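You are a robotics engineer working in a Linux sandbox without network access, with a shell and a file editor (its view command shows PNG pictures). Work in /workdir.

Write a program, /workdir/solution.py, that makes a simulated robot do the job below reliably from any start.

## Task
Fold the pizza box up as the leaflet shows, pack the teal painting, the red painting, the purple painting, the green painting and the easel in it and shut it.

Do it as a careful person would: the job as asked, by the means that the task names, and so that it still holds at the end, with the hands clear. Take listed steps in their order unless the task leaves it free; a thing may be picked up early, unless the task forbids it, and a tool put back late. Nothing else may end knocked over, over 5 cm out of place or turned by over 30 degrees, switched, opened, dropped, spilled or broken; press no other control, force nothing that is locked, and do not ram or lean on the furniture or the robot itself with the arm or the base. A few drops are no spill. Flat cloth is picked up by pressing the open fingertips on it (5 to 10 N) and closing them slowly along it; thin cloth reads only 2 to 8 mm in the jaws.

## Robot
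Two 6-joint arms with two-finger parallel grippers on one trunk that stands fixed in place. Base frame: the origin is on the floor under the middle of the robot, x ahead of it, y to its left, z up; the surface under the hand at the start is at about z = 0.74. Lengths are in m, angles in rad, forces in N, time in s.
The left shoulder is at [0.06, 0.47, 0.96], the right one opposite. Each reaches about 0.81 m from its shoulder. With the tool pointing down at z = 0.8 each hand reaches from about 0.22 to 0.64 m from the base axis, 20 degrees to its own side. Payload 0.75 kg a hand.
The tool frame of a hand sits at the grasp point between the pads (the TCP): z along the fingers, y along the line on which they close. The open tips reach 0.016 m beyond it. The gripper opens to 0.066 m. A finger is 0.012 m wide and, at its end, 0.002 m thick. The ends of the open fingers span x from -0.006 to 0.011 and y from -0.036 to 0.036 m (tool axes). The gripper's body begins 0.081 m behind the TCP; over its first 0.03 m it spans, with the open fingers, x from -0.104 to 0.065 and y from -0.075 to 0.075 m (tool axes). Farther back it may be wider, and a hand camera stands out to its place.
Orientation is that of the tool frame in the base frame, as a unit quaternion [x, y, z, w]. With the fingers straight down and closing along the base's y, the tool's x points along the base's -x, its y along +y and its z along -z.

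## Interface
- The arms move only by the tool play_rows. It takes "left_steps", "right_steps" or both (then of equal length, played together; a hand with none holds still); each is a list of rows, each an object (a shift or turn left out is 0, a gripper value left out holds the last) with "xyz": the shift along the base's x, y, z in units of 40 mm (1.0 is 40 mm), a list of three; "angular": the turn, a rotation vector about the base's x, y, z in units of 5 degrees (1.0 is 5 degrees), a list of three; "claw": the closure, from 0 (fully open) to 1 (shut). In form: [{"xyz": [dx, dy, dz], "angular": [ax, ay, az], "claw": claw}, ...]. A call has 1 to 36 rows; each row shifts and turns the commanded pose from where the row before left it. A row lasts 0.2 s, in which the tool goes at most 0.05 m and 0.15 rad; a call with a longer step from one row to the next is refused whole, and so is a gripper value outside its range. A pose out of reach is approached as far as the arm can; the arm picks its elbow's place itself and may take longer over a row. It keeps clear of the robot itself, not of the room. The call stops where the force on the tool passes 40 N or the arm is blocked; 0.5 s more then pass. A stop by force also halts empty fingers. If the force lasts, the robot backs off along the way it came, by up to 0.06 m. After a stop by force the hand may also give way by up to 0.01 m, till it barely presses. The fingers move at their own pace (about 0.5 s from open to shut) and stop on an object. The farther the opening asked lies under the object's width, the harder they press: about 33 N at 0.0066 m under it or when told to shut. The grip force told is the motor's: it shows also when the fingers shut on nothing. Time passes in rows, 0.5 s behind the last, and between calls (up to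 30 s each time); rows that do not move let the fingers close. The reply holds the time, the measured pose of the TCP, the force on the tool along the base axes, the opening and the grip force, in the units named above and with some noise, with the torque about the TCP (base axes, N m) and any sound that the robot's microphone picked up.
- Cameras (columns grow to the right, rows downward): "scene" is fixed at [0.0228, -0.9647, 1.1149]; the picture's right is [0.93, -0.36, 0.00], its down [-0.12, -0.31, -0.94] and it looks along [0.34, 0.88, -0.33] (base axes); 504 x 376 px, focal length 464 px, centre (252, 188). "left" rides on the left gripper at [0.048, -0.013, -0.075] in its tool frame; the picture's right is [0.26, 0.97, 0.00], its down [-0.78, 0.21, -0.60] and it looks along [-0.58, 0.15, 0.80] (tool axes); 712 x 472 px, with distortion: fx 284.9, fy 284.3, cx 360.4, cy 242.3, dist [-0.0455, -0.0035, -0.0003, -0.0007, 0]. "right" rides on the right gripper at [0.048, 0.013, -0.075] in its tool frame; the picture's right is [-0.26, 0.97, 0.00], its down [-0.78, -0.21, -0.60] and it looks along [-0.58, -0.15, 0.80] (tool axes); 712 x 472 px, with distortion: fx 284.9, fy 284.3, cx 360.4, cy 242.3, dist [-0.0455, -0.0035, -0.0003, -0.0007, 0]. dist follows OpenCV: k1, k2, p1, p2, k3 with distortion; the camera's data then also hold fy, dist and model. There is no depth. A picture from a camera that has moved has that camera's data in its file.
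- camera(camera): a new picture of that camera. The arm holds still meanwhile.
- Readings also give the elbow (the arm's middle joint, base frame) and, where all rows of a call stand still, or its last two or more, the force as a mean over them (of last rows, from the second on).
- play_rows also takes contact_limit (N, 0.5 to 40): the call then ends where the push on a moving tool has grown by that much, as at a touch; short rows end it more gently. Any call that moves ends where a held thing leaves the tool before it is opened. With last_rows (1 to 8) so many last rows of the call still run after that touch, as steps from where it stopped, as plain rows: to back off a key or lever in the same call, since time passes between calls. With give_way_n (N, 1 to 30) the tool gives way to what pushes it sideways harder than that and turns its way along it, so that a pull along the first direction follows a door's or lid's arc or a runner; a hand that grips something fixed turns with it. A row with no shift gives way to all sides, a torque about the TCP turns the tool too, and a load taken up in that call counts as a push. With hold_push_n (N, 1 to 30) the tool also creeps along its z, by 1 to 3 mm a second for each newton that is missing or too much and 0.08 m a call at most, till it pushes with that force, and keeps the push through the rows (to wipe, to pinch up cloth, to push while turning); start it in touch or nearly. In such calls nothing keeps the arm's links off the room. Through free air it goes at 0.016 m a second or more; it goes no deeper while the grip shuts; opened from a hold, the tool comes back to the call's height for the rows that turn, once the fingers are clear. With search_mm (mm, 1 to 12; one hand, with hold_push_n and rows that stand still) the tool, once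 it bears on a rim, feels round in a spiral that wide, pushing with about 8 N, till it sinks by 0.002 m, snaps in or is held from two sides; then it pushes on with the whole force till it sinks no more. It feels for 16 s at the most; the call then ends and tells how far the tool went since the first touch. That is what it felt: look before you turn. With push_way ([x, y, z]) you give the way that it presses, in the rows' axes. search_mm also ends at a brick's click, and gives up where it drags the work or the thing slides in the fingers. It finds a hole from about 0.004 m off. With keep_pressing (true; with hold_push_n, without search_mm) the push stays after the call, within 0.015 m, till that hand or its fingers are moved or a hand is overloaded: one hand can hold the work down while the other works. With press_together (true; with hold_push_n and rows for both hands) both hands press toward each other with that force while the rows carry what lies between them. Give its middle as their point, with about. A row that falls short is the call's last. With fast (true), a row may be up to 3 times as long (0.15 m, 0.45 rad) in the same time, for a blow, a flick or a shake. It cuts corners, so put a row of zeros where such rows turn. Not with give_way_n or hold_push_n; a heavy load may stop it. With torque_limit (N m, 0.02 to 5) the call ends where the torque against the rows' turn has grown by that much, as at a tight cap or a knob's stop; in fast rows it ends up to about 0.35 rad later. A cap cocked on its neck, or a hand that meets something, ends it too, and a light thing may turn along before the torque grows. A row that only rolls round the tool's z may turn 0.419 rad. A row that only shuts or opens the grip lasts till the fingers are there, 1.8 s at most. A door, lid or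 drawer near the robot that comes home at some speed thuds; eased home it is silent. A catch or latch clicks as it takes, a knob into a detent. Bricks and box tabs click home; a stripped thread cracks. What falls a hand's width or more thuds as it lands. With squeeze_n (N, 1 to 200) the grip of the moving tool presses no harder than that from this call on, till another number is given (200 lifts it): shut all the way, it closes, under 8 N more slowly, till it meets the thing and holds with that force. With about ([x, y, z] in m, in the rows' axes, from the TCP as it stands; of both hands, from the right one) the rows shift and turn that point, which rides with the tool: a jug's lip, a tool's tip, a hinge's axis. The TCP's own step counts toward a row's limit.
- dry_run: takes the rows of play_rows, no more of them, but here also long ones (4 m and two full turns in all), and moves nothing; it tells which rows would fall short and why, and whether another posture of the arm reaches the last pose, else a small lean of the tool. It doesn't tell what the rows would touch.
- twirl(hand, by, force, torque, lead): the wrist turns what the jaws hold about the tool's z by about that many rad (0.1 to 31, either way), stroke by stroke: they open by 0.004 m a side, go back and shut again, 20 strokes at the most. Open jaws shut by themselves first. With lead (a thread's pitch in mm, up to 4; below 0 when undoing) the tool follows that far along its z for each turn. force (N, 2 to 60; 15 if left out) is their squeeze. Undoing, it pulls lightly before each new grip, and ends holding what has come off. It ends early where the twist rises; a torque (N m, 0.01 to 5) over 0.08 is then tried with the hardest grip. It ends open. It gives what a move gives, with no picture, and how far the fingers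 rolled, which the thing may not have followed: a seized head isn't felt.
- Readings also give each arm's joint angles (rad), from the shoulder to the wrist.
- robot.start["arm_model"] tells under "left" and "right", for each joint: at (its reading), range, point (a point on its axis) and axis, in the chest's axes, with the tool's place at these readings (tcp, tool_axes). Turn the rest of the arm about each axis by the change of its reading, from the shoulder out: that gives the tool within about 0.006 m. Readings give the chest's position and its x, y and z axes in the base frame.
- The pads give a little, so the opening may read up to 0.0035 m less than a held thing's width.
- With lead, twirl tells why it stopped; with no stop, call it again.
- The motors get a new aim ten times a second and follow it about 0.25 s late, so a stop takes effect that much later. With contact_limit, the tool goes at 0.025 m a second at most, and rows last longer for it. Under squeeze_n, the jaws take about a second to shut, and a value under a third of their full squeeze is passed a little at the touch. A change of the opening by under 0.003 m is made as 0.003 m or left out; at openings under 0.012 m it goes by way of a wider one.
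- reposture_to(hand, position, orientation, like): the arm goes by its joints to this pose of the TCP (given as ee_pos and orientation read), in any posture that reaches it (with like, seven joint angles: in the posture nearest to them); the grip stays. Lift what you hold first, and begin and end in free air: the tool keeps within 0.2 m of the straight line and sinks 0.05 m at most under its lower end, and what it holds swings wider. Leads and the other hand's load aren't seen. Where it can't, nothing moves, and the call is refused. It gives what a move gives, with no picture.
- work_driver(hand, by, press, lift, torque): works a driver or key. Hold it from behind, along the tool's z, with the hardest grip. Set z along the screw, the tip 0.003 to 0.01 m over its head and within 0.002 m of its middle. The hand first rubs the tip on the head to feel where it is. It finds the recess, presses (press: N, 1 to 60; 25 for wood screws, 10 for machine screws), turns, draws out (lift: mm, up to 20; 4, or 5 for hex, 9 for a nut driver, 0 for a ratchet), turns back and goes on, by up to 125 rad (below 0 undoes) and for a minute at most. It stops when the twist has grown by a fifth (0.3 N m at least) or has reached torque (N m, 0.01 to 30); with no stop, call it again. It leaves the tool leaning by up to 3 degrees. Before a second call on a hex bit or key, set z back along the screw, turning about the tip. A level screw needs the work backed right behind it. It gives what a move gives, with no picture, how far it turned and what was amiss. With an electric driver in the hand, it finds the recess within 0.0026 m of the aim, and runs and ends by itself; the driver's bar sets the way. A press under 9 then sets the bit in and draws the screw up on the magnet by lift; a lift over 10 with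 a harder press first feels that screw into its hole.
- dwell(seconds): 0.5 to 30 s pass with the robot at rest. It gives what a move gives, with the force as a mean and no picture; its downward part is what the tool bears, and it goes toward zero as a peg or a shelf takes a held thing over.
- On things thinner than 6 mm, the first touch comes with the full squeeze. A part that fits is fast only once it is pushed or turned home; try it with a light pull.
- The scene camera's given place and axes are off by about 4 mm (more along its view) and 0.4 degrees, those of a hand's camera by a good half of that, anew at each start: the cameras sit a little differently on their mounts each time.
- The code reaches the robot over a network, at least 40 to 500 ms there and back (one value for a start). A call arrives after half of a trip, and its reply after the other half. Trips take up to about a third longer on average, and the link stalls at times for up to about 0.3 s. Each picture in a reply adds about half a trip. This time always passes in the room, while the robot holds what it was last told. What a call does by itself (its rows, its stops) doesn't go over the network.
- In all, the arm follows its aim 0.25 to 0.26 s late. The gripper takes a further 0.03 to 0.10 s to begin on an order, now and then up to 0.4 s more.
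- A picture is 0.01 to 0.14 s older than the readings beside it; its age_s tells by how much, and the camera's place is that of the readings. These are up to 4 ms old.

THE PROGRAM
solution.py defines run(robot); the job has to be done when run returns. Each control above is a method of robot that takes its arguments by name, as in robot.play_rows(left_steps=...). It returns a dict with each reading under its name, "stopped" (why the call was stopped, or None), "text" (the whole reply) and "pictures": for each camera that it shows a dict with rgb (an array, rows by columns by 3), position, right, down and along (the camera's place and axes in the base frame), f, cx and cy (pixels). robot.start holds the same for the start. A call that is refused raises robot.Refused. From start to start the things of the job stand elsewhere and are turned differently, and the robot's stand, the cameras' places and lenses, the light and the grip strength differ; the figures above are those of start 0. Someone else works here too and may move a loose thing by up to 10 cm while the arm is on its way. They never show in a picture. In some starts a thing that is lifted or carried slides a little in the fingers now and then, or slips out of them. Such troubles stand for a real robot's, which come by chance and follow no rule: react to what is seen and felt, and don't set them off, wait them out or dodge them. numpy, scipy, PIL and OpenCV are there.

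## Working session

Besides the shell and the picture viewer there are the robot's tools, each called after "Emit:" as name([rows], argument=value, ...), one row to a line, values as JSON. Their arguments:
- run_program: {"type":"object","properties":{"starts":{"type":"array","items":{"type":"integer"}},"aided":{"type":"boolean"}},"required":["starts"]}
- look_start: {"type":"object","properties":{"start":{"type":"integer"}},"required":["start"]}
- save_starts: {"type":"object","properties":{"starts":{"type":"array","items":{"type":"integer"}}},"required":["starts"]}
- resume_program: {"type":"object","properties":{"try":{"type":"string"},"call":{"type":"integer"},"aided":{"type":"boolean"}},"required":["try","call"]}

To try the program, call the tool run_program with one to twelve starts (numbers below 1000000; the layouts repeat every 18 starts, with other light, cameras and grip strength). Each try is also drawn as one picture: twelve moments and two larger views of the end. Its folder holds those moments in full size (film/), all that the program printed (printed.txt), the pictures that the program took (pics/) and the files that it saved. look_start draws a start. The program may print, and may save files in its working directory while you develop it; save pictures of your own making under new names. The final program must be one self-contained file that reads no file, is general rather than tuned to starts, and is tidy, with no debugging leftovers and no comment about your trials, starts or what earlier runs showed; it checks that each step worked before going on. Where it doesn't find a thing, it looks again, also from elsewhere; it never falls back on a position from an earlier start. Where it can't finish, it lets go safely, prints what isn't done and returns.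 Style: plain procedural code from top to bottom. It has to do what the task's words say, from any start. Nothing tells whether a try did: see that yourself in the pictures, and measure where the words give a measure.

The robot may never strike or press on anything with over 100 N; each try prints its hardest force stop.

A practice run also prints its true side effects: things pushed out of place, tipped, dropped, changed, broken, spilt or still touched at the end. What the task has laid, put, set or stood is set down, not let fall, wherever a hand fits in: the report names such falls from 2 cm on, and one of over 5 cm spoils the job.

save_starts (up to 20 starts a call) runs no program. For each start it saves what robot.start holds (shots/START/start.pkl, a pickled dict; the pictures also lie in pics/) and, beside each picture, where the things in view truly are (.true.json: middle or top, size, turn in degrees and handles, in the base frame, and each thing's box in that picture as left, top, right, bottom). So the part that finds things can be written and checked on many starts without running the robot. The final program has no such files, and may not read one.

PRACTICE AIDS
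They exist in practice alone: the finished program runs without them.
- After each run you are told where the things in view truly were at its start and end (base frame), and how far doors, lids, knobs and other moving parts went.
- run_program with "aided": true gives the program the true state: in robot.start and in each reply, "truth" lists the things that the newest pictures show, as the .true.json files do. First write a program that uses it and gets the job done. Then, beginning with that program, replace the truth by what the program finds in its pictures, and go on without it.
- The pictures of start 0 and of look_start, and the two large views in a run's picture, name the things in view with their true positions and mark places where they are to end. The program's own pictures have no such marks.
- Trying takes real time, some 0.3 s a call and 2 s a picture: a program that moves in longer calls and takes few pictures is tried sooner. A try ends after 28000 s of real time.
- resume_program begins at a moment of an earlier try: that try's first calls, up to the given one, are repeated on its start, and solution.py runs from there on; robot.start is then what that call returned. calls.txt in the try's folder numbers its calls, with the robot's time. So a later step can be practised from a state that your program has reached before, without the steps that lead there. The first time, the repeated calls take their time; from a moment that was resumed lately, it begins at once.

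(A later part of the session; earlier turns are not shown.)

```bash
cd /workdir; cat src/b_box.py src/b_track.py
```

```text
# ---------------------------------------------------------------- the box

# Box frame: origin on the table under the middle of the floor, y toward the slotted front wall, z up.
# Each panel: parent, a point of its crease, the crease's axis, its outline in the flat blank (mm),
# and which edges of the outline are cut. "far" is +x, "near" is -x.
CARD = 0.003


def make_panels():
    def whole(half):
        return half + [(-x, y) for x, y in half[::-1]]

    panels = {
        "floor": (None, (0, 0), (1, 0), whole([(96.5, -91.5), (96.5, 91.5)]), ()),
        "front": ("floor", (0, 91.5), (1, 0), whole([(98, 91.5), (98, 139.6)]), (0, 2)),
        "top": ("front", (0, 139.6), (1, 0), whole([(93.8, 139.6), (93.8, 146.3)]), (0, 2)),
        "inner": ("top", (0, 146.3), (1, 0), whole([(93.8, 146.3), (91.1, 192.6), (70, 192.6), (69, 195.6),
                                                    (36, 195.6), (35, 192.6)]), tuple(range(11))),
        "back": ("floor", (0, -91.5), (-1, 0), whole([(96.5, -139.6), (96.5, -91.5)]), (0, 2)),
        "lid": ("back", (0, -139.6), (-1, 0), whole([(93.3, -313.6), (93.3, -139.6)]), ()),
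        "flap": ("lid", (0, -313.6), (-1, 0), whole([(76, -354.3), (87.8, -313.6)]), (0, 2, 3))}
    for sign, name in ((1, "far"), (-1, "near")):
        for part, parent, point, axis, outline, cut in (
                ("side", "floor", (96.5, 0), (0, -sign), [(96.5, -88.2), (144.7, -88.2), (144.7, 88.2), (96.5, 88.2)], (1,)),
                ("front ear", name + " side", (0, 88.2), (1, 0),
                 [(99.1, 88.2), (142.8, 88.2), (142.8, 128.3), (132.9, 148.2), (99.1, 148.2)], (1, 2, 3, 4)),
                ("back ear", name + " side", (0, -88.2), (-1, 0),
                 [(99.4, -88.2), (142.9, -88.2), (142.9, -124.2), (133, -144), (99.4, -144)], (1, 2, 3, 4)),
                ("wing", "lid", (93.3, 0), (0, -sign), [(93.3, -306.9), (132.5, -291.7), (132.5, -190.3), (120, -166.9),
                                                        (110, -154.5), (101, -148.6), (93.3, -146.6)], (0, 1, 2, 3, 4, 5))):
            panels[name + " " + part] = (parent, (sign * point[0], point[1]), axis,
                                         [(sign * x, y) for x, y in outline], cut)
    made = {}
    for name, (parent, point, axis, outline, cut) in panels.items():
        outline = np.array(outline, float) / 1000
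        along = np.roll(outline, -1, axis=0) - outline
        sense = np.sign(np.sum(outline[:, 0] * along[:, 1] - outline[:, 1] * along[:, 0]))
        outward = sense * np.c_[along[:, 1], -along[:, 0]] / np.linalg.norm(along, axis=1)[:, None]
        made[name] = SimpleNamespace(parent=parent, pivot=np.r_[mm(*point), CARD / 2], axis=np.r_[axis, 0.0],
                                     outline=outline, outward=outward, cut=cut)
    return made


PANELS = make_panels()
CREASES = [name for name in PANELS if name != "floor"]


def box_frame(place):
    """Rotation and origin of the box frame for a place (x, y, yaw)."""
    return turn(EZ, place[2]), np.r_[place[:2], TABLE]


def panel_frames(place, folds):
    """For each panel the rotation and shift that take flat-blank points to the base frame (folds in degrees)."""
    frames = {"floor": box_frame(place)}
    for name in CREASES:
        panel = PANELS[name]
        rot, shift = frames[panel.parent]
        folded = rot @ deg(panel.axis, folds[name])
        frames[name] = folded, shift + (rot - folded) @ panel.pivot
    return frames


def edge_samples(name, edges, spacing):
    """Points along edges of a panel's outline, and the outward direction at each."""
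    panel, points, outward = PANELS[name], [np.zeros((0, 2))], [np.zeros((0, 2))]
    for index in edges:
        a, b = panel.outline[index], panel.outline[(index + 1) % len(panel.outline)]
        count = int(np.linalg.norm(b - a) / spacing)
        if count >= 2:
            points.append(a + (np.arange(count)[:, None] + 1) / (count + 1) * (b - a))
            outward.append(np.tile(panel.outward[index], (count, 1)))
    return np.vstack(points), np.vstack(outward)


def blank_outline():
    """Samples of the flat blank's outer outline (the narrow slits left out)."""
    parts = [edge_samples(name, panel.cut[:-1] if "ear" in name else panel.cut, 0.004)
             for name, panel in PANELS.items() if name not in ("front", "top", "back")]
    return np.vstack([part[0] for part in parts]), np.vstack([part[1] for part in parts])


# ---------------------------------------------------------------- pictures

def project(view, points, rot=None, pos=None):
    """Pixels of base-frame points, and whether each lies within the lens's field."""
    local = (points - (view.pos if pos is None else pos)) @ (view.rot if rot is None else rot)
    depth = np.maximum(local[..., 2], 1e-4)
    x, y = local[..., 0] / depth, local[..., 1] / depth
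    k1, k2, p1, p2, k3 = view.dist
    r2 = np.minimum(x * x + y * y, 3.6)
    gain = 1 + r2 * (k1 + r2 * (k2 + r2 * k3))
    u = (x * gain + 2 * p1 * x * y + p2 * (r2 + 2 * x * x)) * view.lens[0, 0] + view.lens[0, 2]
    v = (y * gain + p1 * (r2 + 2 * y * y) + 2 * p2 * x * y) * view.lens[1, 1] + view.lens[1, 2]
    height, width = view.rgb.shape[:2]
    seen = (local[..., 2] > 0.01) & (r2 < 3.5) & (u > 0) & (v > 0) & (u < width - 1) & (v < height - 1)
    return np.stack([u, v], axis=-1), seen


def sample(image, pixels, outside=np.nan):
    return map_coordinates(image, [pixels[..., 1], pixels[..., 0]], order=1, cval=outside)


def camera_pose(arm, view, flaw):
    """Where a hand's camera truly was, for given flaws of the arm."""
    pos, rot = chain(arm, view.q + joint_error(flaw, view.torques))[:2]
    return rot @ from_vec(flaw[11:14]) @ view.mount[0], pos + rot @ (view.mount[1] + flaw[8:11])


def make_view(job, camera, picture):
    rgb = np.asarray(picture["rgb"])[..., :3]
    smooth = cv2.GaussianBlur(rgb.astype(np.float32), (0, 0), 0.7)
    total = smooth.sum(axis=2)
    view = SimpleNamespace(
        camera=camera, rgb=rgb, smooth=smooth, light=total / 3, warmth=(smooth[..., 0] - smooth[..., 2]) / (total + 30),
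        lens=np.array([[picture["f"], 0, picture["cx"]], [0, picture.get("fy", picture["f"]), picture["cy"]], [0, 0, 1]]),
        dist=np.array(picture.get("dist", [0] * 5), float), pos=np.array(picture["position"], float),
        rot=nearest_rotation(np.array([picture["right"], picture["down"], picture["along"]], float).T))
    black = (view.light < 75) & (view.warmth < 0.06)
    view.hidden = cv2.dilate(cv2.morphologyEx(black.astype(np.uint8), cv2.MORPH_OPEN, np.ones((5, 5))),
                             np.ones((5, 5))).astype(np.float32)
    if camera in job.arms:
        arm = job.arms[camera]
        view.q, view.torques = arm.q.copy(), weight_torques(arm, arm.q)
        view.mount = arm.read[1].T @ view.rot, arm.read[1].T @ (view.pos - arm.read[0])
        view.rot, view.pos = camera_pose(arm, view, arm.flaw)
    return view


def look(job, camera):
    return make_view(job, camera, job.robot.camera(camera=camera)["pictures"][camera])


def top_down(view, image, xs, ys, height):
    """An image resampled on a level plane: rows along the base's x, columns along its y."""
    grid = np.stack([*np.meshgrid(xs, ys, indexing="ij"), np.full((len(xs), len(ys)), height)], axis=-1)
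    pixels, seen = project(view, grid)
    pixels = pixels.astype(np.float32)
    seen &= cv2.remap(view.hidden, pixels[..., 0], pixels[..., 1], cv2.INTER_LINEAR) < 0.5
    return cv2.remap(image, pixels[..., 0], pixels[..., 1], cv2.INTER_LINEAR), seen


def search_blank(views):
    """Coarse place of the flat blank: its shape is matched against the brown areas on the table."""
    cell = 0.006
    xs, ys = np.arange(-0.25, 1.05, cell), np.arange(-1.1, 0.75, cell)
    votes = np.zeros((len(xs), len(ys)), np.float32)
    for view in views:
        warmth, seen = top_down(view, view.warmth, xs, ys, TABLE)
        seen &= np.hypot(*np.meshgrid(xs - view.pos[0], ys - view.pos[1], indexing="ij")) < 0.55
        if seen.sum() > 500:
            low, high = np.percentile(warmth[seen], [10, 90])
            votes += seen * np.clip((warmth - (low + high) / 2) / 0.03, -1, 1)
    votes, best = np.clip(votes, -1, 1), (-np.inf, None)
    for yaw in np.radians(np.arange(-180, 180, 5)):
        shape = np.zeros((141, 141), np.uint8)
        for panel in PANELS.values():
            corners = panel.outline @ turn(EZ, yaw)[:2, :2].T / cell + 70
            cv2.fillPoly(shape, [np.round(corners[:, ::-1]).astype(np.int32)], 1)
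        template = 2.0 * shape - cv2.dilate(shape, np.ones((11, 11)))
        score = cv2.matchTemplate(votes, template.astype(np.float32), cv2.TM_CCORR)
        row, column = np.unravel_index(score.argmax(), score.shape)
        if score.max() > best[0]:
            best = score.max(), np.array([xs[row + 70], ys[column + 70], yaw])
    return best[1]


def find_edges(view, pixels, normals, reach):
    """Along each normal, the offset of the strongest step from card to table, and whether there is one."""
    offsets = np.arange(-reach - 2, reach + 2.01, 0.5)
    line = pixels[:, None] + offsets[None, :, None] * normals[:, None]
    profile = np.where(sample(view.hidden, line, 1) > 0, np.nan, sample(view.warmth, line))
    drop, offsets = np.nan_to_num(profile[:, :-4] - profile[:, 4:]), offsets[2:-2]
    peak = np.clip((drop * (1 - 0.3 * np.abs(offsets) / reach)).argmax(axis=1), 1, len(offsets) - 2)
    before, at, after = (drop[np.arange(len(peak)), peak + shift] for shift in (-1, 0, 1))
    fine = 0.5 * np.clip(0.5 * (before - after) / np.minimum(before - 2 * at + after, -1e-9), -1, 1)
    return offsets[peak] + fine, (at > 0.025) & (before > 0) & (after > 0)


def edge_normals(view, points, along, outward, rot=None, pos=None):
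    """Pixels of edge points, unit normals of the edges in the picture (outward), and which are in view."""
    pixels, seen = project(view, points, rot, pos)
    tangent = project(view, points + 0.001 * along, rot, pos)[0] - pixels
    normals = np.c_[tangent[:, 1], -tangent[:, 0]] / (np.linalg.norm(tangent, axis=1)[:, None] + 1e-9)
    facing = ((project(view, points + 0.001 * outward, rot, pos)[0] - pixels) * normals).sum(axis=1)
    return pixels, normals * np.where(facing < 0, -1, 1)[:, None], seen


def register_blank(view, place, reaches, nudge=(0, 0, 0)):
    """Fits the camera's pose to the flat blank's outline; returns the matched edges and their share."""
    flat, flat_out = blank_outline()
    box_rot, box_pos = box_frame(place)
    outward = np.c_[flat_out, np.zeros(len(flat))] @ box_rot.T
    rot, pos = from_vec(nudge) @ view.rot, view.pos
    for reach in reaches:
        facing = ((pos - box_pos - np.c_[flat, np.zeros(len(flat))] @ box_rot.T) * outward).sum(axis=1) > 0
        local = np.c_[flat, np.where(facing, 0, CARD)]
        points = local @ box_rot.T + box_pos
        pixels, normals, seen = edge_normals(view, points, np.cross(EZ, outward), outward, rot, pos)
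        seen &= sample(view.hidden, pixels, 1) == 0
        offsets, found = find_edges(view, pixels, normals, reach)
        found &= seen
        target = (pixels + offsets[:, None] * normals)[found]

        def misses(x):
            r, p = from_vec(x[:3]) @ rot, pos + x[3:]
            edges = ((project(view, points[found], r, p)[0] - target) * normals[found]).sum(axis=1)
            return np.r_[edges, (p - view.pos) * reach / 0.06, to_vec(r @ view.rot.T) * reach / 0.3]

        fit = least_squares(misses, np.zeros(6), loss="cauchy", f_scale=reach / 4, x_scale=[1, 1, 1, 0.3, 0.3, 0.3],
                            max_nfev=12)
        rot, pos = from_vec(fit.x[:3]) @ rot, pos + fit.x[3:]
    good = np.abs(fit.fun[:-6]) < 1.0
    return SimpleNamespace(view=view, local=local[found][good], target=target[good], normals=normals[found][good],
                           count=good.sum(), share=good.sum() / max(seen.sum(), 1))


def match_blank(view, place, sure):
    """register_blank from several first guesses; None if the outline is not there."""
    best = register_blank(view, place, (12, 8, 5, 3) if sure else (40, 30, 20, 12, 8, 5, 3))
    for nudge in np.vstack([np.zeros(3), 0.07 * np.eye(3), -0.07 * np.eye(3)]):
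        if best.share > 0.75:
            break
        other = register_blank(view, place, (40, 30, 20, 12, 8, 5, 3), nudge)
        best = other if other.count > best.count else best
    return best if best.share > 0.55 and best.count > 50 else None


def fit_flaws(job):
    """Joint zeros, flex and camera mounts of both arms, and the blank's places, from all matched outlines."""
    arms = [job.arms[hand] for hand in HANDS]
    first = np.r_[arms[0].flaw, arms[1].flaw, np.ravel(job.places)]

    def misses(x):
        flaws, rows = dict(zip(HANDS, x[:28].reshape(2, 14))), []
        for index, match in job.matches:
            view, (box_rot, box_pos) = match.view, box_frame(x[28:].reshape(-1, 3)[index])
            rot, pos = camera_pose(job.arms[view.camera], view, flaws[view.camera])
            pixels = project(view, match.local @ box_rot.T + box_pos, rot, pos)[0]
            rows.append(((pixels - match.target) * match.normals).sum(axis=1) * np.sqrt(12 / match.count))
        return np.concatenate(rows + [(flaw - FLAW_GUESS) / FLAW_SPREAD for flaw in flaws.values()]
                              + [(x[28:] - first[28:]) / 0.1])

    x = least_squares(misses, first, x_scale=np.r_[FLAW_SPREAD, FLAW_SPREAD, [0.01] * (len(first) - 28)], max_nfev=10).x
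    arms[0].flaw, arms[1].flaw = x[:14], x[14:28]
    job.places = list(x[28:].reshape(-1, 3))
    job.place = job.places[-1]


# ---------------------------------------------------------------- following the box as it is folded

def make_rim():
    """Samples of all panels' edges on both faces: panel number, point and direction in the flat blank."""
    parts = []
    for number, name in enumerate(PANELS):
        points, outward = edge_samples(name, range(len(PANELS[name].outline)), 0.005)
        parts += [np.c_[np.full(len(points), number), points, np.full(len(points), face), outward[:, ::-1] * [1, -1], 0 * points[:, 0]]
                  for face in (0, CARD)]
    rim = np.vstack(parts)
    return SimpleNamespace(panel=rim[:, 0].astype(int), local=rim[:, 1:4], along=rim[:, 4:])


def make_raster():
    """The flat blank in cells of half a millimetre, each holding its panel's number."""
    raster = np.full((1600, 1600), -1, np.int16)
    for number, panel in enumerate(PANELS.values()):
        cv2.fillPoly(raster, [np.round(panel.outline[:, ::-1] * 2000 + 800).astype(np.int32)], number)
    return raster


RIM, RASTER = make_rim(), make_raster()


def stacked_frames(place, folds):
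    frames = panel_frames(place, folds)
    return np.array([frames[name][0] for name in PANELS]), np.array([frames[name][1] for name in PANELS])


def rim_points(frames, chosen=slice(None)):
    panel = RIM.panel[chosen]
    return np.einsum("nij,nj->ni", frames[0][panel], RIM.local[chosen]) + frames[1][panel]


def meets_box(frames, origin, rays):
    hit = np.zeros(rays.shape[:-1], bool)
    for number, (rot, shift) in enumerate(zip(*frames)):
        start, ways = (origin - shift) @ rot, rays @ rot
        for face in (0, CARD):
            far = (face - start[2]) / np.where(np.abs(ways[..., 2]) < 1e-6, 1e-6, ways[..., 2])
            cells = np.clip((start[:2] + far[..., None] * ways[..., :2]) * 2000 + 800.5, 0, 1599).astype(int)
            hit |= (far > 0) & (RASTER[cells[..., 0], cells[..., 1]] == number)
    return hit


def silhouette(view, frames):
    """The rim samples that bound the box in a picture: their numbers, pixels and outward normals."""
    points = rim_points(frames)
    pixels, seen = project(view, points)
    chosen = np.flatnonzero(seen & (sample(view.hidden, pixels, 1) == 0))
    rays, along = points[chosen] - view.pos, np.einsum("nij,nj->ni", frames[0][RIM.panel[chosen]], RIM.along[chosen])
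    rays /= np.linalg.norm(rays, axis=1)[:, None]
    aside = np.cross(rays, along)
    size = np.linalg.norm(aside, axis=1)
    aside /= size[:, None] + 1e-9
    hit = meets_box(frames, view.pos, rays + np.array([-0.018, -0.003, 0.003, 0.018])[:, None, None] * aside)
    keep = (hit[0] == hit[1]) & (hit[1] != hit[2]) & (hit[2] == hit[3]) & (size > 0.3)
    outward = aside * np.where(hit[1], 1, -1)[:, None]
    return (chosen[keep], *edge_normals(view, points[chosen[keep]], along[keep], outward[keep])[:2])


def fit_box(views, place, folds, free, reaches):
    """Fits the box's place, and the folds named in free (with their spreads), to its outline in the pictures."""
    first, spread = np.r_[place, [folds[name] for name in free]], np.r_[0.03, 0.03, 0.15, list(free.values())]

    def state(x):
        x = first + x * spread
        return x[:3], {**folds, **dict(zip(free, x[3:]))}

    def misses(x):
        frames = stacked_frames(*state(x))
        return np.concatenate([((project(view, rim_points(frames, chosen))[0] - target) * normals).sum(axis=1)
                               for view, chosen, target, normals in edges] + [x * reach / 2])

    x = np.zeros(len(first))
    for reach in reaches:
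        frames, edges, expected = stacked_frames(*state(x)), [], 0
        for view in views:
            chosen, pixels, normals = silhouette(view, frames)
            offsets, found = find_edges(view, pixels, normals, reach)
            edges.append((view, chosen[found], (pixels + offsets[:, None] * normals)[found], normals[found]))
            expected += len(chosen)
        fit = least_squares(misses, x, loss="cauchy", f_scale=reach / 4, max_nfev=8)
        x = fit.x
    count = np.sum(np.abs(fit.fun[:-len(x)]) < 1.3)
    doubt = 3 * spread * np.sqrt(np.diag(np.linalg.inv(fit.jac.T @ fit.jac + 9 * np.eye(len(x)))))
    return SimpleNamespace(place=state(x)[0], folds=state(x)[1], count=count, share=count / max(expected, 1),
                           score=count - 0.6 * (expected - count), doubt=doubt)
```

```bash
cd /workdir; cat src/c_survey.py src/dev.py
```

```text
# ---------------------------------------------------------------- finding the blank, calibrating

def make_job(robot):
    job = SimpleNamespace(robot=robot, reply=robot.start, arms={hand: make_arm(robot.start, hand) for hand in HANDS},
                          folds=dict.fromkeys(CREASES, 0.0), matches=[], places=[], place=None)
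    return job


def in_box(job, *coordinates):
    """Base-frame point for box coordinates in mm."""
    rot, origin = box_frame(job.place)
    return origin + rot @ mm(*coordinates)


def viewpoint(target, distance, heading, pitch, opening=0.0, roll=0.0):
    """A pose whose camera sees the target above the fingertips. The tool is turned by heading about the
    vertical; at pitch 0 it points down, above 0 it points toward where the camera looks."""
    rot = deg(EZ, heading) @ deg(EY, -pitch) @ deg(EX, roll) @ DOWN
    return pose(target - rot @ (distance * unit([-0.3, 0, 0.95]) + [0.048, 0, -0.075]), rot, opening)


def park(job, hand):
    side = 1 if hand == "left" else -1
    swing(job, hand, pose([0.33, side * 0.42, 1.02], DOWN))


def calibrate_from(job, hand, point):
    """Takes one picture of the flat blank for the calibration."""
    if reachable(job.arms[hand], point) is None:
        return False
    swing(job, hand, point)
    match = match_blank(look(job, hand), job.place, sure=sum(m.view.camera == hand for _, m in job.matches) >= 3)
    if match:
        job.matches.append((len(job.places) - 1, match))
        fit_flaws(job)
    return match is not None


def survey(job):
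    """Finds the blank, and with it as the pattern finds how the right arm's readings are off."""
    park(job, "left")
    views = []
    for x, y in ((0.36, -0.28), (0.36, -0.12), (0.36, -0.45), (0.44, -0.28)):
        swing(job, "right", pose([x, y, 1.0], deg(EY, 12) @ DOWN, 0.0))
        views.append(look(job, "right"))
        job.place = search_blank(views)
        match = match_blank(views[-1], job.place, sure=False)
        if match and match.count > 150:
            break
    else:
        raise Failed("the flat box was not found")
    job.places, job.matches = [job.place], [(0, match)]
    fit_flaws(job)
    good = 0
    for x, y, distance, heading, pitch, roll in (
            (0, -40, 0.30, 60, 0, 0), (0, 60, 0.24, 100, 15, 0), (0, 100, 0.22, 40, 10, 20), (0, 80, 0.22, 0, 25, 0),
            (0, 20, 0.24, -20, -15, -20), (0, -120, 0.24, -80, 10, 0), (0, -220, 0.22, -120, -10, 0),
            (0, -200, 0.24, -30, 10, 20), (0, 0, 0.26, 150, -15, 0)):
        good += calibrate_from(job, "right", viewpoint(in_box(job, x, y, 0), distance, heading, pitch, roll=roll))
    if good < 4:
        raise Failed("the flat box could not be measured")


# ---------------------------------------------------------------- dev helpers
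import pickle, base64, time
np.set_printoptions(suppress=True, precision=1, linewidth=220)
NAMES = {"front wall": "front", "wall top": "top", "inner wall": "inner", "back wall": "back", "lid": "lid", "lid flap": "flap"}
for _a, _b in (("left", "far"), ("right", "near")):
    for _c, _d in (("side", "side"), ("front ear", "front ear"), ("back ear", "back ear"), ("lid wing", "wing")):
        NAMES[_a + " " + _c] = _b + " " + _d
DEV = SimpleNamespace(stops=0, max_stops=1, calls=0, log=[], truth={}, fresh={}, views=[], job=None)

def note_truth(reply):
    if "truth" in reply:
        DEV.fresh = {t["name"]: t for t in reply["truth"]}
        DEV.truth.update(DEV.fresh)

def true_place():
    b = DEV.truth["pizza box"]
    return np.r_[b["centre"][:2], np.radians(b["yaw"] % 360 - 180)]

def true_folds():
    return {NAMES[n[10:]]: t["now"] for n, t in DEV.fresh.items() if "now" in t}

def tstr():
    if "pizza box" not in DEV.truth: return ""
    b = DEV.truth["pizza box"]
    sh = lambda n: "".join(w[0] for w in n.split()) if " " in n else n
    return "box %.0f %.0f %.0f yaw %.0f tilt %s | " % (*(np.array(b["centre"]) * 1e3), b["yaw"] % 360 - 180, b["tilt"]) + " ".join("%s=%.0f" % (sh(n), v) for n, v in sorted(true_folds().items()) if abs(v) > 0.5)

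def wrap(robot):
    def mk(name):
        def call(**kw):
            r = getattr(robot, name)(**kw)
            DEV.calls += 1
            note_truth(r)
            if r.get("stopped"):
                print("  STOP", DEV.calls, r["stopped"][:90]); DEV.stops += 1
                if DEV.stops > DEV.max_stops: raise SystemExit
            for line in r["text"].split("\n"):
                if name != "dry_run" and any(w in line.lower() for w in ("sound","hear","short","click","micro","thud","crack","snap")): print("  TXT", DEV.calls, line[:200])
            DEV.log.append((DEV.calls, name, {k: v for k, v in r.items() if k not in ("pictures", "text", "truth")},
                            {h: (a.command, a.side.copy(), a.lag.copy()) for h, a in DEV.job.arms.items()} if DEV.job else None))
            return r
        return call
    note_truth(robot.start)
    return SimpleNamespace(start=robot.start, Refused=robot.Refused, **{n: mk(n) for n in ("play_rows", "camera", "dwell", "dry_run", "reposture_to")})

def checkpoint(job, name):
    d = {k: v for k, v in vars(job).items() if k not in ("robot", "reply", "matches")}
    pickle.dump((d, DEV.calls, DEV.truth), open("ck_%s.pkl" % name, "wb"))
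    print("CHECKPOINT", name, "call", DEV.calls, "t %.0f" % job.reply["time_s"], tstr())

def restore(robot):
    d, DEV.calls, tr = pickle.loads(base64.b64decode(CK))
    DEV.truth = {**tr, **DEV.truth}
    job = SimpleNamespace(**d, robot=robot, matches=[])
    if "left_ee_pos" in robot.start: take_reply(job, robot.start)
    DEV.job = job
    for a in job.arms.values():
        if not hasattr(a, "anchor"): a.aim = a.anchor = None
    return job

DEV.cks = {}
def auto_ck(job):
    DEV.cks[DEV.calls] = pickle.dumps(({k: v for k, v in vars(job).items() if k not in ("robot", "reply", "matches", "views")}, DEV.calls, DEV.truth))
_play = play
def play(job, *a, **k):
    DEV.job = job
    r = _play(job, *a, **k); auto_ck(job)
    return r

def dump():
    pickle.dump(DEV.cks, open("cks.pkl", "wb"))
    pickle.dump(DEV.log, open("log.pkl", "wb"))
    pickle.dump(DEV.views, open("views.pkl", "wb"))

def tipbox(job, hand):
    p, r = true_pose(job.arms[hand]); R, t = box_frame(job.place)
    return R.T @ (p + TIP * r[:, 2] - t) * 1e3

def say(job, tag, hand="right"):
    a = job.arms[hand]
    print(DEV.calls, tag, "tip", tipbox(job, hand), "op %.1f" % (a.opening * 1e3), "F", box_frame(job.place)[0].T @ a.force, tstr())

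_look = look
def look(job, camera):
    v = _look(job, camera); auto_ck(job)
    DEV.views.append(dict(call=DEV.calls, camera=camera, rgb=v.rgb, lens=v.lens, dist=v.dist, pos=v.pos, rot=v.rot, truth=dict(DEV.truth), fresh=list(DEV.fresh),
                          place=getattr(job, "place", None), folds=dict(getattr(job, "folds", {})), hands={h: (*true_pose(a), a.opening) for h, a in job.arms.items()}))
    return v

def relocate_flat(job, h, target=(0,0,0)):
    v = look(job, h); m = match_blank(v, job.place, sure=True)
    def f(x):
        R, t = box_frame(x); return ((project(v, m.local @ R.T + t)[0] - m.target) * m.normals).sum(axis=1)
    job.place = least_squares(f, job.place, x_scale=[1, 1, 5]).x
def leanof(job,h,out,up):
    r=true_pose(job.arms[h])[1]; return np.degrees(np.arctan2(r[:,2]@out,-r[:,2]@up))
def tips(job,h):
    p, r = true_pose(job.arms[h]); R, t = box_frame(job.place); o=job.arms[h].opening
    return [R.T @ (p + r@[TIP_X,s*o/2,TIP] - t) * 1e3 for s in (-1,1)]
def say2(job,tag,h='right'):
    a=job.arms[h]; t=tips(job,h)
    print(DEV.calls, tag, t[0], t[1], "op %.1f gf %.1f" % (a.opening * 1e3, job.reply[h+'_finger_force']), "F", box_frame(job.place)[0].T @ a.force, tstr().replace('tilt 0 ',''))

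def run(robot):
    try: experiment(restore(wrap(robot)) if CK else make_job(wrap(robot)))
    except (Failed, SystemExit) as e: print("FAILED", e)
    finally: dump()

def true_state(job):
    folds = dict(job.folds); folds.update({NAMES[n[10:]]: t["now"] for n, t in DEV.truth.items() if "now" in t})
    seen = [("floor" if n == "pizza box" else NAMES[n[10:]], t["centre"]) for n, t in DEV.fresh.items() if n == "pizza box" or "now" in t]
    names = {n for n, _ in seen} | {"floor"}
    def whole(n): return n == "floor" or (n in names and whole(PANELS[n].parent))
    seen = [(n, c) for n, c in seen if whole(n)]
    def f(x):
        fr = panel_frames(x, folds)
        return np.r_[np.concatenate([(fr[n][0] @ np.r_[(PANELS[n].outline.min(0) + PANELS[n].outline.max(0)) / 2, 0.0015] + fr[n][1])[:2] - c[:2] for n, c in seen] + [[]]), (x - true_place()) * [0.3, 0.3, 0.03]]
    return least_squares(f, true_place()).x, folds
def set_gauge(job):
    job.gauge = true_state(job)[0], np.array(job.place)
def gauged(job):
    (t0, c0), (t, folds) = job.gauge, true_state(job)
    return np.r_[c0[:2] + turn(EZ, c0[2] - t0[2])[:2, :2] @ (t[:2] - t0[:2]), t[2] + c0[2] - t0[2]], folds
def locate(job, hand, *a, **k):
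    look(job, hand); job.place, job.folds = gauged(job); DEV.views[-1]["true"] = job.place, dict(job.folds); auto_ck(job)
def say2(job,tag,h='right'):
    a=job.arms[h]; p, r = true_pose(a); R, t = box_frame(gauged(job)[0])
    t=[R.T @ (p + r@[TIP_X,s*a.opening/2,TIP] - t) * 1e3 for s in (-1,1)]
    f=lambda v: " ".join("%.0f" % x for x in v[:2]) + " %.1f" % v[2]
    print(DEV.calls, tag, "[%s][%s] op%.0f gf%.0f F[%.0f %.0f %.0f]" % (f(t[0]), f(t[1]), a.opening * 1e3, job.reply[h+'_finger_force'], *(R.T @ a.force)), tstr().replace('tilt 0 ','').replace('box ',''))
TIP_X=0.004

def tstr():
    if "pizza box" not in DEV.truth: return ""
    b = DEV.truth["pizza box"]; f=dict.fromkeys(CREASES,0); f.update({NAMES[n[10:]]: t["now"] for n, t in DEV.truth.items() if "now" in t})
    return "%.0f %.0f y%.0f t%s | " % (*(np.array(b["centre"][:2]) * 1e3), b["yaw"] % 360 - 180, b["tilt"]) + " ".join(
        k + ",".join("%.0f" % f[n] for n in names) for k, names in (("s",("far side","near side")),("fe",("far front ear","near front ear")),("be",("far back ear","near back ear")),("F",("front","top","inner")),("w",("far wing","near wing","flap")),("L",("back","lid"))) if any(abs(f[n])>0.5 for n in names) and not (k in ("s","fe","F") and f["inner"]>85 and abs(f["top"]-90)<3))

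def tell(job,tag,left,right):
    place,f=gauged(job); j=moved(job,place); L=job.arms['left']; Rr=job.arms['right']; R=box_frame(place)[0]
    c=fingertip(j,'left',left[0]); a=f['back']+f['lid']; d=c-on_lid(f['back'],f['lid'],0.174); B=fingertip(j,'right',right[0])
    e=on_lid(f['back'],f['lid'],0.174)+0.0407*ray(180-a-f['flap'])
    print(DEV.calls,tag,'b%.0f a%.0f f%.0f rho%.0f gap%.1f'%(f['back'],a,f['flap'],1e3*d@ray(180-a-f['flap']),1e3*d@ray(270-a-f['flap'])-1.5),'c',c*1e3,'e',e*1e3,'B',B*1e3,'FL',(R.T@L.force)[1:],'FR',(R.T@Rr.force)[1:],'box',1e3*(place-job.place)[:2],'t',DEV.truth['pizza box']['tilt'])
```

```bash
cd /workdir; cat src/e_fold.py
```

```text
# ---------------------------------------------------------------- folding flaps

WIDTHS = {"side": 0.0482, "wing": 0.0392, "flap": 0.0407, "front": 0.0481, "top": 0.0067, "inner": 0.0463}


def ray(angle):
    return np.array([np.cos(np.radians(angle)), np.sin(np.radians(angle))])


def edge_of(job, name):
    """Distance and angle, seen from a flap's crease, of the edge by which the flap is lifted."""
    names = {"top": ("top", "inner"), "front": ("front", "top")}.get(name, (name,))
    angles = np.cumsum([job.folds[part] for part in names])
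    edge = sum(WIDTHS[part.split()[-1]] * ray(angle) for part, angle in zip(names, angles))
    return np.linalg.norm(edge), np.degrees(np.arctan2(edge[1], edge[0]))


def crease_frame(job, name, along):
    """At a point of a crease (along: mm in the flat blank): the point on the card's inner face, the direction
    out toward the panel as if it were not folded, and the parent's inner normal."""
    panel = PANELS[name]
    rot, shift = panel_frames(job.place, job.folds)[panel.parent]
    point = panel.pivot + np.abs(panel.axis) * along / 1000 + [0, 0, CARD / 2]
    return rot @ point + shift, rot @ np.cross(EZ, panel.axis), rot[:, 2]


def across(out, up, lean, sign, pitch=0.0, skew=0.0):
    """Tool rotation with the jaws closing along out (the tool's y times sign), the hand leaning inward by lean
    and along the crease by pitch. skew turns the low corner of the outer fingertip inward."""
    rot = deg(up, -skew * sign * np.sign(pitch)) @ np.column_stack([np.cross(sign * out, -up), sign * out, -up])
    return deg(np.cross(out, up), lean) @ rot @ deg(EY, pitch)


def tip_lever(rot, finger, opening):
    """From the TCP to the inner edge of a fingertip (finger: +1 or -1 along the tool's y), where that is lowest."""
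    return rot @ [0.004 - 0.005 * np.clip(rot[2, 0] / 0.1, -1, 1), finger * opening / 2, TIP]


def by_finger(point, rot, finger, opening, force=np.zeros(3)):
    """The pose that puts a fingertip at a point, where it pushes with a force."""
    lever = tip_lever(rot, finger, opening)
    return pose(point - lever, rot, opening, np.r_[force, np.cross(lever, force)])


def bend_for(rest):
    """How far a crease has to be bent to come to rest at an angle."""
    return rest / 0.66 + 11


def jaw_for(width, inset, angle, lean):
    """The opening at which the outer finger holds a flap at an angle, the inner one standing inset from the crease."""
    angle, lean = np.radians([angle, lean])
    edge = np.array([inset + width * np.cos(angle) + CARD / 2 * np.sin(angle),
                     width * np.sin(angle) - CARD / 2 * (1 + np.cos(angle))])
    by_edge = edge @ [np.cos(lean), np.sin(lean)] - 0.087 * max(edge @ [-np.sin(lean), np.cos(lean)], 0)
    if angle - lean < 1:
        return by_edge
    return max(by_edge, (CARD / 2 * (1 + np.cos(angle)) + inset * np.sin(angle)) / np.sin(angle - lean))


def stance(job, name, along, inset, hold):
    """Where the right hand's inner fingertip stands on a flap's parent, the outer one being beyond the flap."""
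    crease, out, up = crease_frame(job, name, along)
    return SimpleNamespace(tip=crease - inset * out, out=out, up=up, hold=hold, trim=0.0, drag=0.0, lean=0.0)


def at(stand, lean, opening, press=0.0, push=0.0, height=0.0, roll=0):
    """The pose in a stance; the hand presses down and pushes inward with the given forces. roll: the lean's trend."""
    force = -(min(press - roll * stand.drag, press + 3, 24) + stand.trim * min(press / 10, 1)) * stand.up - push * stand.out
    height += 0.002 * np.sin(np.radians(max(lean, 0)))     # the fingertip rolls onto its back edge
    return by_finger(stand.tip + height * stand.up, across(stand.out, stand.up, lean, *stand.hold, 4), -stand.hold[0],
                     opening, force)


def anchor(job, stand):
    """Moves the stance to where the inner fingertip has come to stand, and notes the hand's lean."""
    arm = job.arms["right"]
    pos, rot = true_pose(arm)
    slip = pos + tip_lever(rot, -stand.hold[0], arm.opening) - stand.tip
    stand.tip = stand.tip + slip - (slip @ stand.up) * stand.up
    stand.lean = np.degrees(np.arctan2(rot[:, 2] @ stand.out, -rot[:, 2] @ stand.up))


def trim(job, stand, press):
    """Corrects the downward force of a roll by the reading, which has to stay clear of the robot's force stop."""
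    force = job.arms["right"].force
    wanted = min(press - stand.drag, np.sqrt(max(28 ** 2 - force[:2] @ force[:2], 300)))
    stand.trim = np.clip(stand.trim + (0.4 if wanted > force[2] else 0.8) * (wanted - force[2]), -14, 10)


def best_hold(job, paths_for, pitches=(0, -10, 10, -20, 20, -30, 30), other=None, hand="right"):
    """The way round of the jaws and the least pitch of the hand that leave the arm room, and that room."""
    options = []
    for pitch in pitches:
        for sign in (1, -1):
            room = ease_of(job.arms[hand], paths_for((sign, pitch)), other)
            options.append((min(room, 0.12) - abs(pitch) / 300 + room / 100, (sign, pitch), room))
        if max(options)[2] > 0.12:
            break
    return max(options)[1:]


def with_jaws(path, opening=None, less=0.0):
    """The same poses with another jaw command."""
    return [pose(p.pos, p.rot, max(p.opening - less, 0) if opening is None else opening, p.wrench) for p in path]


def late_jaws(path):
    """The jaws answer sooner than the arm, so they get their commands a row later."""
    return [pose(p.pos, p.rot, q.opening, p.wrench) for p, q in zip(path + path[-1:], path[:1] + path)]


def press_down(job, stand, lean, opening, press, clear):
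    """Sets the inner fingertip on the parent."""
    above, ways = at(stand, lean, opening, height=0.005), [at(stand, lean, opening, height=h) for h in (clear, clear / 2)]
    for way in ways:
        way.pos += min(clear / 6, 0.008) * stand.out
    move(job, "right", *ways, above, step=0.01)
    settle(job, "right", above)
    move(job, "right", at(stand, lean, opening), *[at(stand, lean, opening, press)] * 2, step=0.004, free=False)
    stand.drag = friction_at(job.arms["right"], stand.tip, at(stand, 5, opening), at(stand, 20, opening))[2]


def let_go(job, stand, lean, opening, clear):
    """Lets a flap spring back while the inner fingertip still holds the box down, and lifts the hand off."""
    arm = job.arms["right"]
    for _ in range(2):
        press = 6 if job.reply["stopped"] else 15
        anchor(job, stand)
        start = at(stand, stand.lean, min(arm.opening + 0.003, JAW), press, roll=-1)
        path = [start] + between(start, at(stand, lean, opening, press - 2, roll=-1), 0.0025)
        if play(job, {"right": late_jaws(path + between(path[-1], at(stand, lean, opening), 0.005))}, free=False):
            break
    pos, rot = true_pose(arm)
    move(job, "right", pose(pos + 0.003 * EZ, rot, arm.opening), pose(pos + clear * unit(EZ - rot[:, 2]), rot, arm.opening),
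         step=0.012, squeeze_n=200)


def span_of(width, inset, angle, lean):
    """The opening, and the flap's angle, after a roll to lean if the flap's edge does not slip on the finger."""
    lean, rise = np.radians(lean), width * np.sin(np.radians(angle))
    bend = np.arcsin(min((rise + inset * np.sin(lean)) / width, 0.93))
    return inset * np.cos(lean) + width * np.cos(bend), np.degrees(bend + lean)


def pry_stroke(job, name, along, hold, stages):
    """Lifts a flap that lies flat, or nearly: the outer fingertip takes its edge along by friction.
    stages: (lean, squeeze) of the parts of the roll. Returns how far the flap was bent."""
    arm, (width, angle), lean, press, push = job.arms["right"], edge_of(job, name), -3.0, 24, 4
    stand = stance(job, name, along, JAW - 0.004 - width * np.cos(np.radians(angle)), hold)
    press_down(job, stand, lean, JAW, 8, width * np.sin(np.radians(angle)) + 0.012)
    stand.tip = stand.tip - 0.003 * stand.out
    play(job, {"right": with_jaws([at(stand, lean, JAW - 0.005, 8, 3)] * 4, JAW - 0.007)}, free=False, squeeze_n=8)
    anchor(job, stand)
    for share in (0.6, 0.85, 1):
        play(job, {"right": with_jaws([at(stand, lean, arm.opening, share * press, share * push)] * 2, JAW - 0.007)}, free=False)
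        stand.trim -= max(arm.force[2] - share * press - 1, 0)
    inset, bent = arm.opening - width * np.cos(np.radians(angle)), angle
    for end, squeeze in stages:
        path = [at(stand, k, span_of(width, inset, angle, k + 3)[0], press, push, roll=min((k + 3) / 2, 1))
                for k in np.r_[lean, lean, np.arange(lean, end, 1.0 if end < 15 else 1.4), end, end, end]]
        done = play(job, {"right": with_jaws(path, less=0.014)}, free=False, squeeze_n=squeeze)
        if end > 20: say2(job, "roll %d" % end)
        if not done or arm.opening < path[-1].opening - 0.011:
            say2(job, "slip %d" % end)
            break
        trim(job, stand, 28)
        lean, bent = end, span_of(width, arm.opening - width * np.cos(np.radians(angle)), angle, end + 3)[1]
    else:
        path = [at(stand, k, arm.opening, 16, 2, roll=-1) for k in np.linspace(lean, lean / 3, 6)]
        play(job, {"right": with_jaws(path, arm.opening - 0.004)}, free=False, squeeze_n=6)
    let_go(job, stand, lean / 3, JAW, 0.045)
    return bent


def lift_stroke(job, name, along, hold):
    """One fingertip presses on the parent, the other finger lies against the flap's edge, and the hand rolls inward."""
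    arm, (width, angle), lean, press = job.arms["right"], edge_of(job, name), 40, 18
    rise, inset = width * np.sin(np.radians(angle)), min(JAW - 0.005 - jaw_for(width, 0, angle, 0), 0.024)
    opening = min(jaw_for(width, inset, angle, 0) + 0.005, JAW)
    stand = stance(job, name, along, inset, hold)
    press_down(job, stand, -1, opening, press - 3, rise + 0.012)
    play(job, {"right": with_jaws([at(stand, -1, opening - 0.004, press, 2)] * 5, opening - 0.012)}, free=False, squeeze_n=6)
    inset = arm.opening - width * np.cos(np.radians(angle))
    path = [at(stand, k, span_of(width, inset, angle, k)[0], press, 3, roll=np.clip(k / 2, 0, 1))
            for k in np.r_[-1, np.arange(0, lean + 1, 2.5)]]
    path = [pose(p.pos, p.rot, p.opening - np.interp(index, [5, 12], [0.006, 0.003]), p.wrench) for index, p in enumerate(path)]
    play(job, {"right": path}, free=False, squeeze_n=10)
    say2(job, "lift %.0f" % (path[-1].opening * 1e3))
    let_go(job, stand, lean - 15, min(max(inset + width + 0.002, arm.opening + 0.004), JAW), 0.05)


def hook_stroke(job, name, along, hold, goal, wait=0):
    """With one fingertip on the parent, the other pulls the standing flap over to the goal angle."""
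    (width, angle), lean, press = edge_of(job, name), 42, 18
    inset = min(JAW - 0.005 - jaw_for(width, 0, angle, 0), width + 0.002)
    opening = min(jaw_for(width, inset, angle, 0) + 0.005, JAW)
    stand = stance(job, name, along, inset, hold)
    press_down(job, stand, 0, opening, press, width + 0.012)
    stages = [(lean * min(1.3 * t, 1), angle + t * (goal - angle), t < 0.8) for t in np.linspace(0, 1, 25)[1:]]
    path = [at(stand, k, min(jaw_for(width, inset, bent, k), opening), press, roll=roll) for k, bent, roll in stages]
    play(job, {"right": late_jaws(path)}, free=False)
    while wait > 0:
        take_reply(job, job.robot.dwell(seconds=min(wait, 30)))
        wait -= 30
    say2(job, "hook %.0f op %.1f" % (goal, path[-1].opening * 1e3))
    let_go(job, stand, 15, min(jaw_for(width, inset, 68, 15), JAW), 0.06)


def roll_hold(job, name, along, inset, lean, opening, **options):
    """best_hold for a stroke that rolls the hand to a lean."""
    def trial(hold):
        stand = stance(job, name, along, inset, hold)
        return [at(stand, 0, JAW, height=0.08), at(stand, -4, JAW), at(stand, lean, opening)]

    return best_hold(job, trial, **options)


def next_stroke(job, name, along, tries, goal):
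    """The hold and the stroke that suit the angle at which a flap rests. tries: strokes that did not move it."""
    (width, angle), firm = edge_of(job, name), 0.55 / edge_of(job, name)[0] * (1, 1.2, 0.85, 1.35)[tries % 4]
    if angle < 3.5:
        for count in (5, 4):
            stages = ((0.5, 0.75 * firm), (7, firm), (14, firm), (22, 0.88 * firm), (31, 0.7 * firm))[:count]
            hold, room = roll_hold(job, name, along, 0.062 - width, stages[-1][0], 0.056, pitches=(0,))
            if room > 0:
                break
        return hold, room, lambda: pry_stroke(job, name, along, hold, stages)
    if angle < 18:
        hold, room = roll_hold(job, name, along, 0.062 - width, 32, 0.054)
        stages = (2, 0.6 * firm), (11, 0.8 * firm), (21, 0.7 * firm), (32, 0.55 * firm)
        return hold, room, lambda: pry_stroke(job, name, along, hold, stages)
    if angle < 42:
        hold, room = roll_hold(job, name, along, 0.02, 40, 0.045)
        return hold, room, lambda: lift_stroke(job, name, along, hold)
    hold, room = roll_hold(job, name, along, width - 0.005, 42, 0.02)
    return hold, room, lambda: hook_stroke(job, name, along, hold, goal, 4)


def raise_flap(job, name, along, target):
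    """Lifts a flap in strokes, and over-bends it, until it rests at the target angle."""
    goal, last, tries = bend_for(target) + 12, -9, 0
    for _ in range(12):
        swing(job, "right", at(stance(job, name, along, 0.012, next_stroke(job, name, along, 0, goal)[0]), 0, JAW, height=0.09))
        locate(job, "right", name)
        angle = edge_of(job, name)[1]
        if angle > target - 4:
            return
        tries = tries + 1 if angle < last + 2 else 0
        if tries > 1: raise Failed("no progress")
        goal += min(target - angle, 4) / 0.66 if last >= 42 else 0
        last = angle
        hold, room, stroke = next_stroke(job, name, along, tries, goal)
        print("--", name, hold, round(room, 2))
        if room < 0:
            raise Failed("the %s is out of reach" % name)
        swing(job, "right", at(stance(job, name, along, 0.012, hold), 0, JAW, height=0.09))
        stroke()
    raise Failed("the %s did not stay up" % name)


def on_panel(job, name, along, angle, reach, hold, opening, press=0.0):
    """The pose with the jaws on either face of a flap at an angle, the fingertips reach from the crease."""
    crease, out, up = crease_frame(job, name, along)
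    rot = across(out, up, angle - 90, *hold)
    radial = reach * (np.cos(np.radians(angle)) * out + np.sin(np.radians(angle)) * up)
    lever = rot @ [0.004, 0, TIP]
    return pose(crease - up * CARD / 2 + radial - lever, rot, opening, np.r_[-press * EZ, np.cross(lever - radial, -press * EZ)])


def moved(job, place):
    """The job as it would be with the box at another place."""
    return SimpleNamespace(**{**vars(job), "place": np.array(place, float)})


def carry_box(job, name, along, place):
    """Takes the box by a standing flap and slides it to a place (x, y, yaw)."""
    width, angle = edge_of(job, name)[0], np.clip(job.folds[name], 75, 95)
    stops = [moved(job, job.place + t * (place - job.place)) for t in np.linspace(0, 1, 5)]

    def grip(stop, hold, opening, reach=width - 0.02):
        return on_panel(stop, name, along, angle, reach, hold, opening)

    hold, room = best_hold(job, lambda hold: [grip(job, hold, 0, width + 0.02)] + [grip(stop, hold, 0) for stop in stops])
    swing(job, "right", grip(job, hold, 0.045, width + 0.03))
    move(job, "right", grip(job, hold, 0.045), step=0.012)
    play(job, {"right": [grip(job, hold, 0.0)] * 4}, free=False, squeeze_n=25)
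    move(job, "right", *[grip(stop, hold, 0.0) for stop in stops[1:]], step=0.01, free=False)
    move(job, "right", grip(stops[-1], hold, 0.04), grip(stops[-1], hold, 0.04, width + 0.03), step=0.01)
    job.place = np.array(place, float)


def leaning(arm, tip, tilt, opening=0.0, force=np.zeros(3), heading=None):
    """A pose with the shut fingertips at a point and the hand tilted back toward its shoulder."""
    away = tip - arm.points[1]
    heading = np.degrees(np.arctan2(away[1], away[0])) if heading is None else heading
    return by_finger(tip, deg(EZ, heading) @ deg(EY, -tilt) @ DOWN, 0, opening, force)


def hold_down(job, hand, tip, press, tilt, heading=None):
    """Presses the box to the table with the shut fingertips."""
    def point(height, force=0):
        return leaning(job.arms[hand], tip + height * EZ, tilt, force=-force * EZ, heading=heading)

    swing(job, hand, point(0.08))
    move(job, hand, point(0.005), step=0.012)
    move(job, hand, point(0), point(0, press), step=0.004, free=False)
    say2(job, "hold tilt %d" % tilt, hand)


def lift_off(job, hand, height=0.08):
    arm = job.arms[hand]
    pos, rot = true_pose(arm)
    move(job, hand, pose(pos + 0.002 * EZ, rot, arm.opening), pose(pos + height * EZ, rot, arm.opening), step=0.012)


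def on_ear(job, name, angle, sign, opening, depth):
    """The pose with the jaws on either face of an ear at an angle, the fingertips depth below its upper edge.
    The hand is upright, and so draws the side wall upright."""
    side, end = (1 if "far" in name else -1), (1 if "front" in name else -1)
    rot, angle = box_frame(job.place)[0], np.radians(angle)
    radial = rot @ [-side * np.sin(angle), end * np.cos(angle), 0]
    tip = in_box(job, side * 97.5, end * 88.2, 47.8) + 0.031 * radial - depth * EZ
    return by_finger(tip, np.column_stack([-sign * radial, sign * np.cross(EZ, radial), -EZ]), 0, opening)


def fold_ear(job, name, goal):
    """Takes an ear by its faces and turns it in to the goal angle, and back to where it will rest."""
    arm, start, other = job.arms["right"], job.folds[name], balls_of(job.arms["left"], true_joints(job.arms["left"]))
    room, sign = max((ease_of(arm, [on_ear(job, name, start, sign, 0, -0.04)] + [
        on_ear(job, name, angle, sign, 0, 0.016) for angle in np.linspace(start, goal, 5)], other), sign) for sign in (1, -1))
    if room < 0:
        raise Failed("the %s is out of reach" % name)
    swing(job, "right", on_ear(job, name, start, sign, 0.05, -0.04))
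    move(job, "right", on_ear(job, name, start, sign, 0.05, 0.016), step=0.012)
    play(job, {"right": [on_ear(job, name, start, sign, 0.0, 0.016)] * 4}, free=False, squeeze_n=25)
    say2(job, "pinch %d %.2f" % (sign, room))
    play(job, {"right": [on_ear(job, name, angle, sign, 0.0, 0.016) for angle in np.r_[np.arange(start, goal, 5), goal, goal]]},
         free=False)
    take_reply(job, job.robot.dwell(seconds=3))
    say2(job, "turned")
    back = np.r_[np.arange(goal, 85, -6), 85]
    play(job, {"right": [on_ear(job, name, angle, sign, 0.0, 0.016) for angle in back]
               + [on_ear(job, name, 83, sign, 0.024, 0.016)] * 3}, free=False, squeeze_n=200)
    move(job, "right", on_ear(job, name, 83, sign, 0.024, -0.04), step=0.012)
    say2(job, "off")
```

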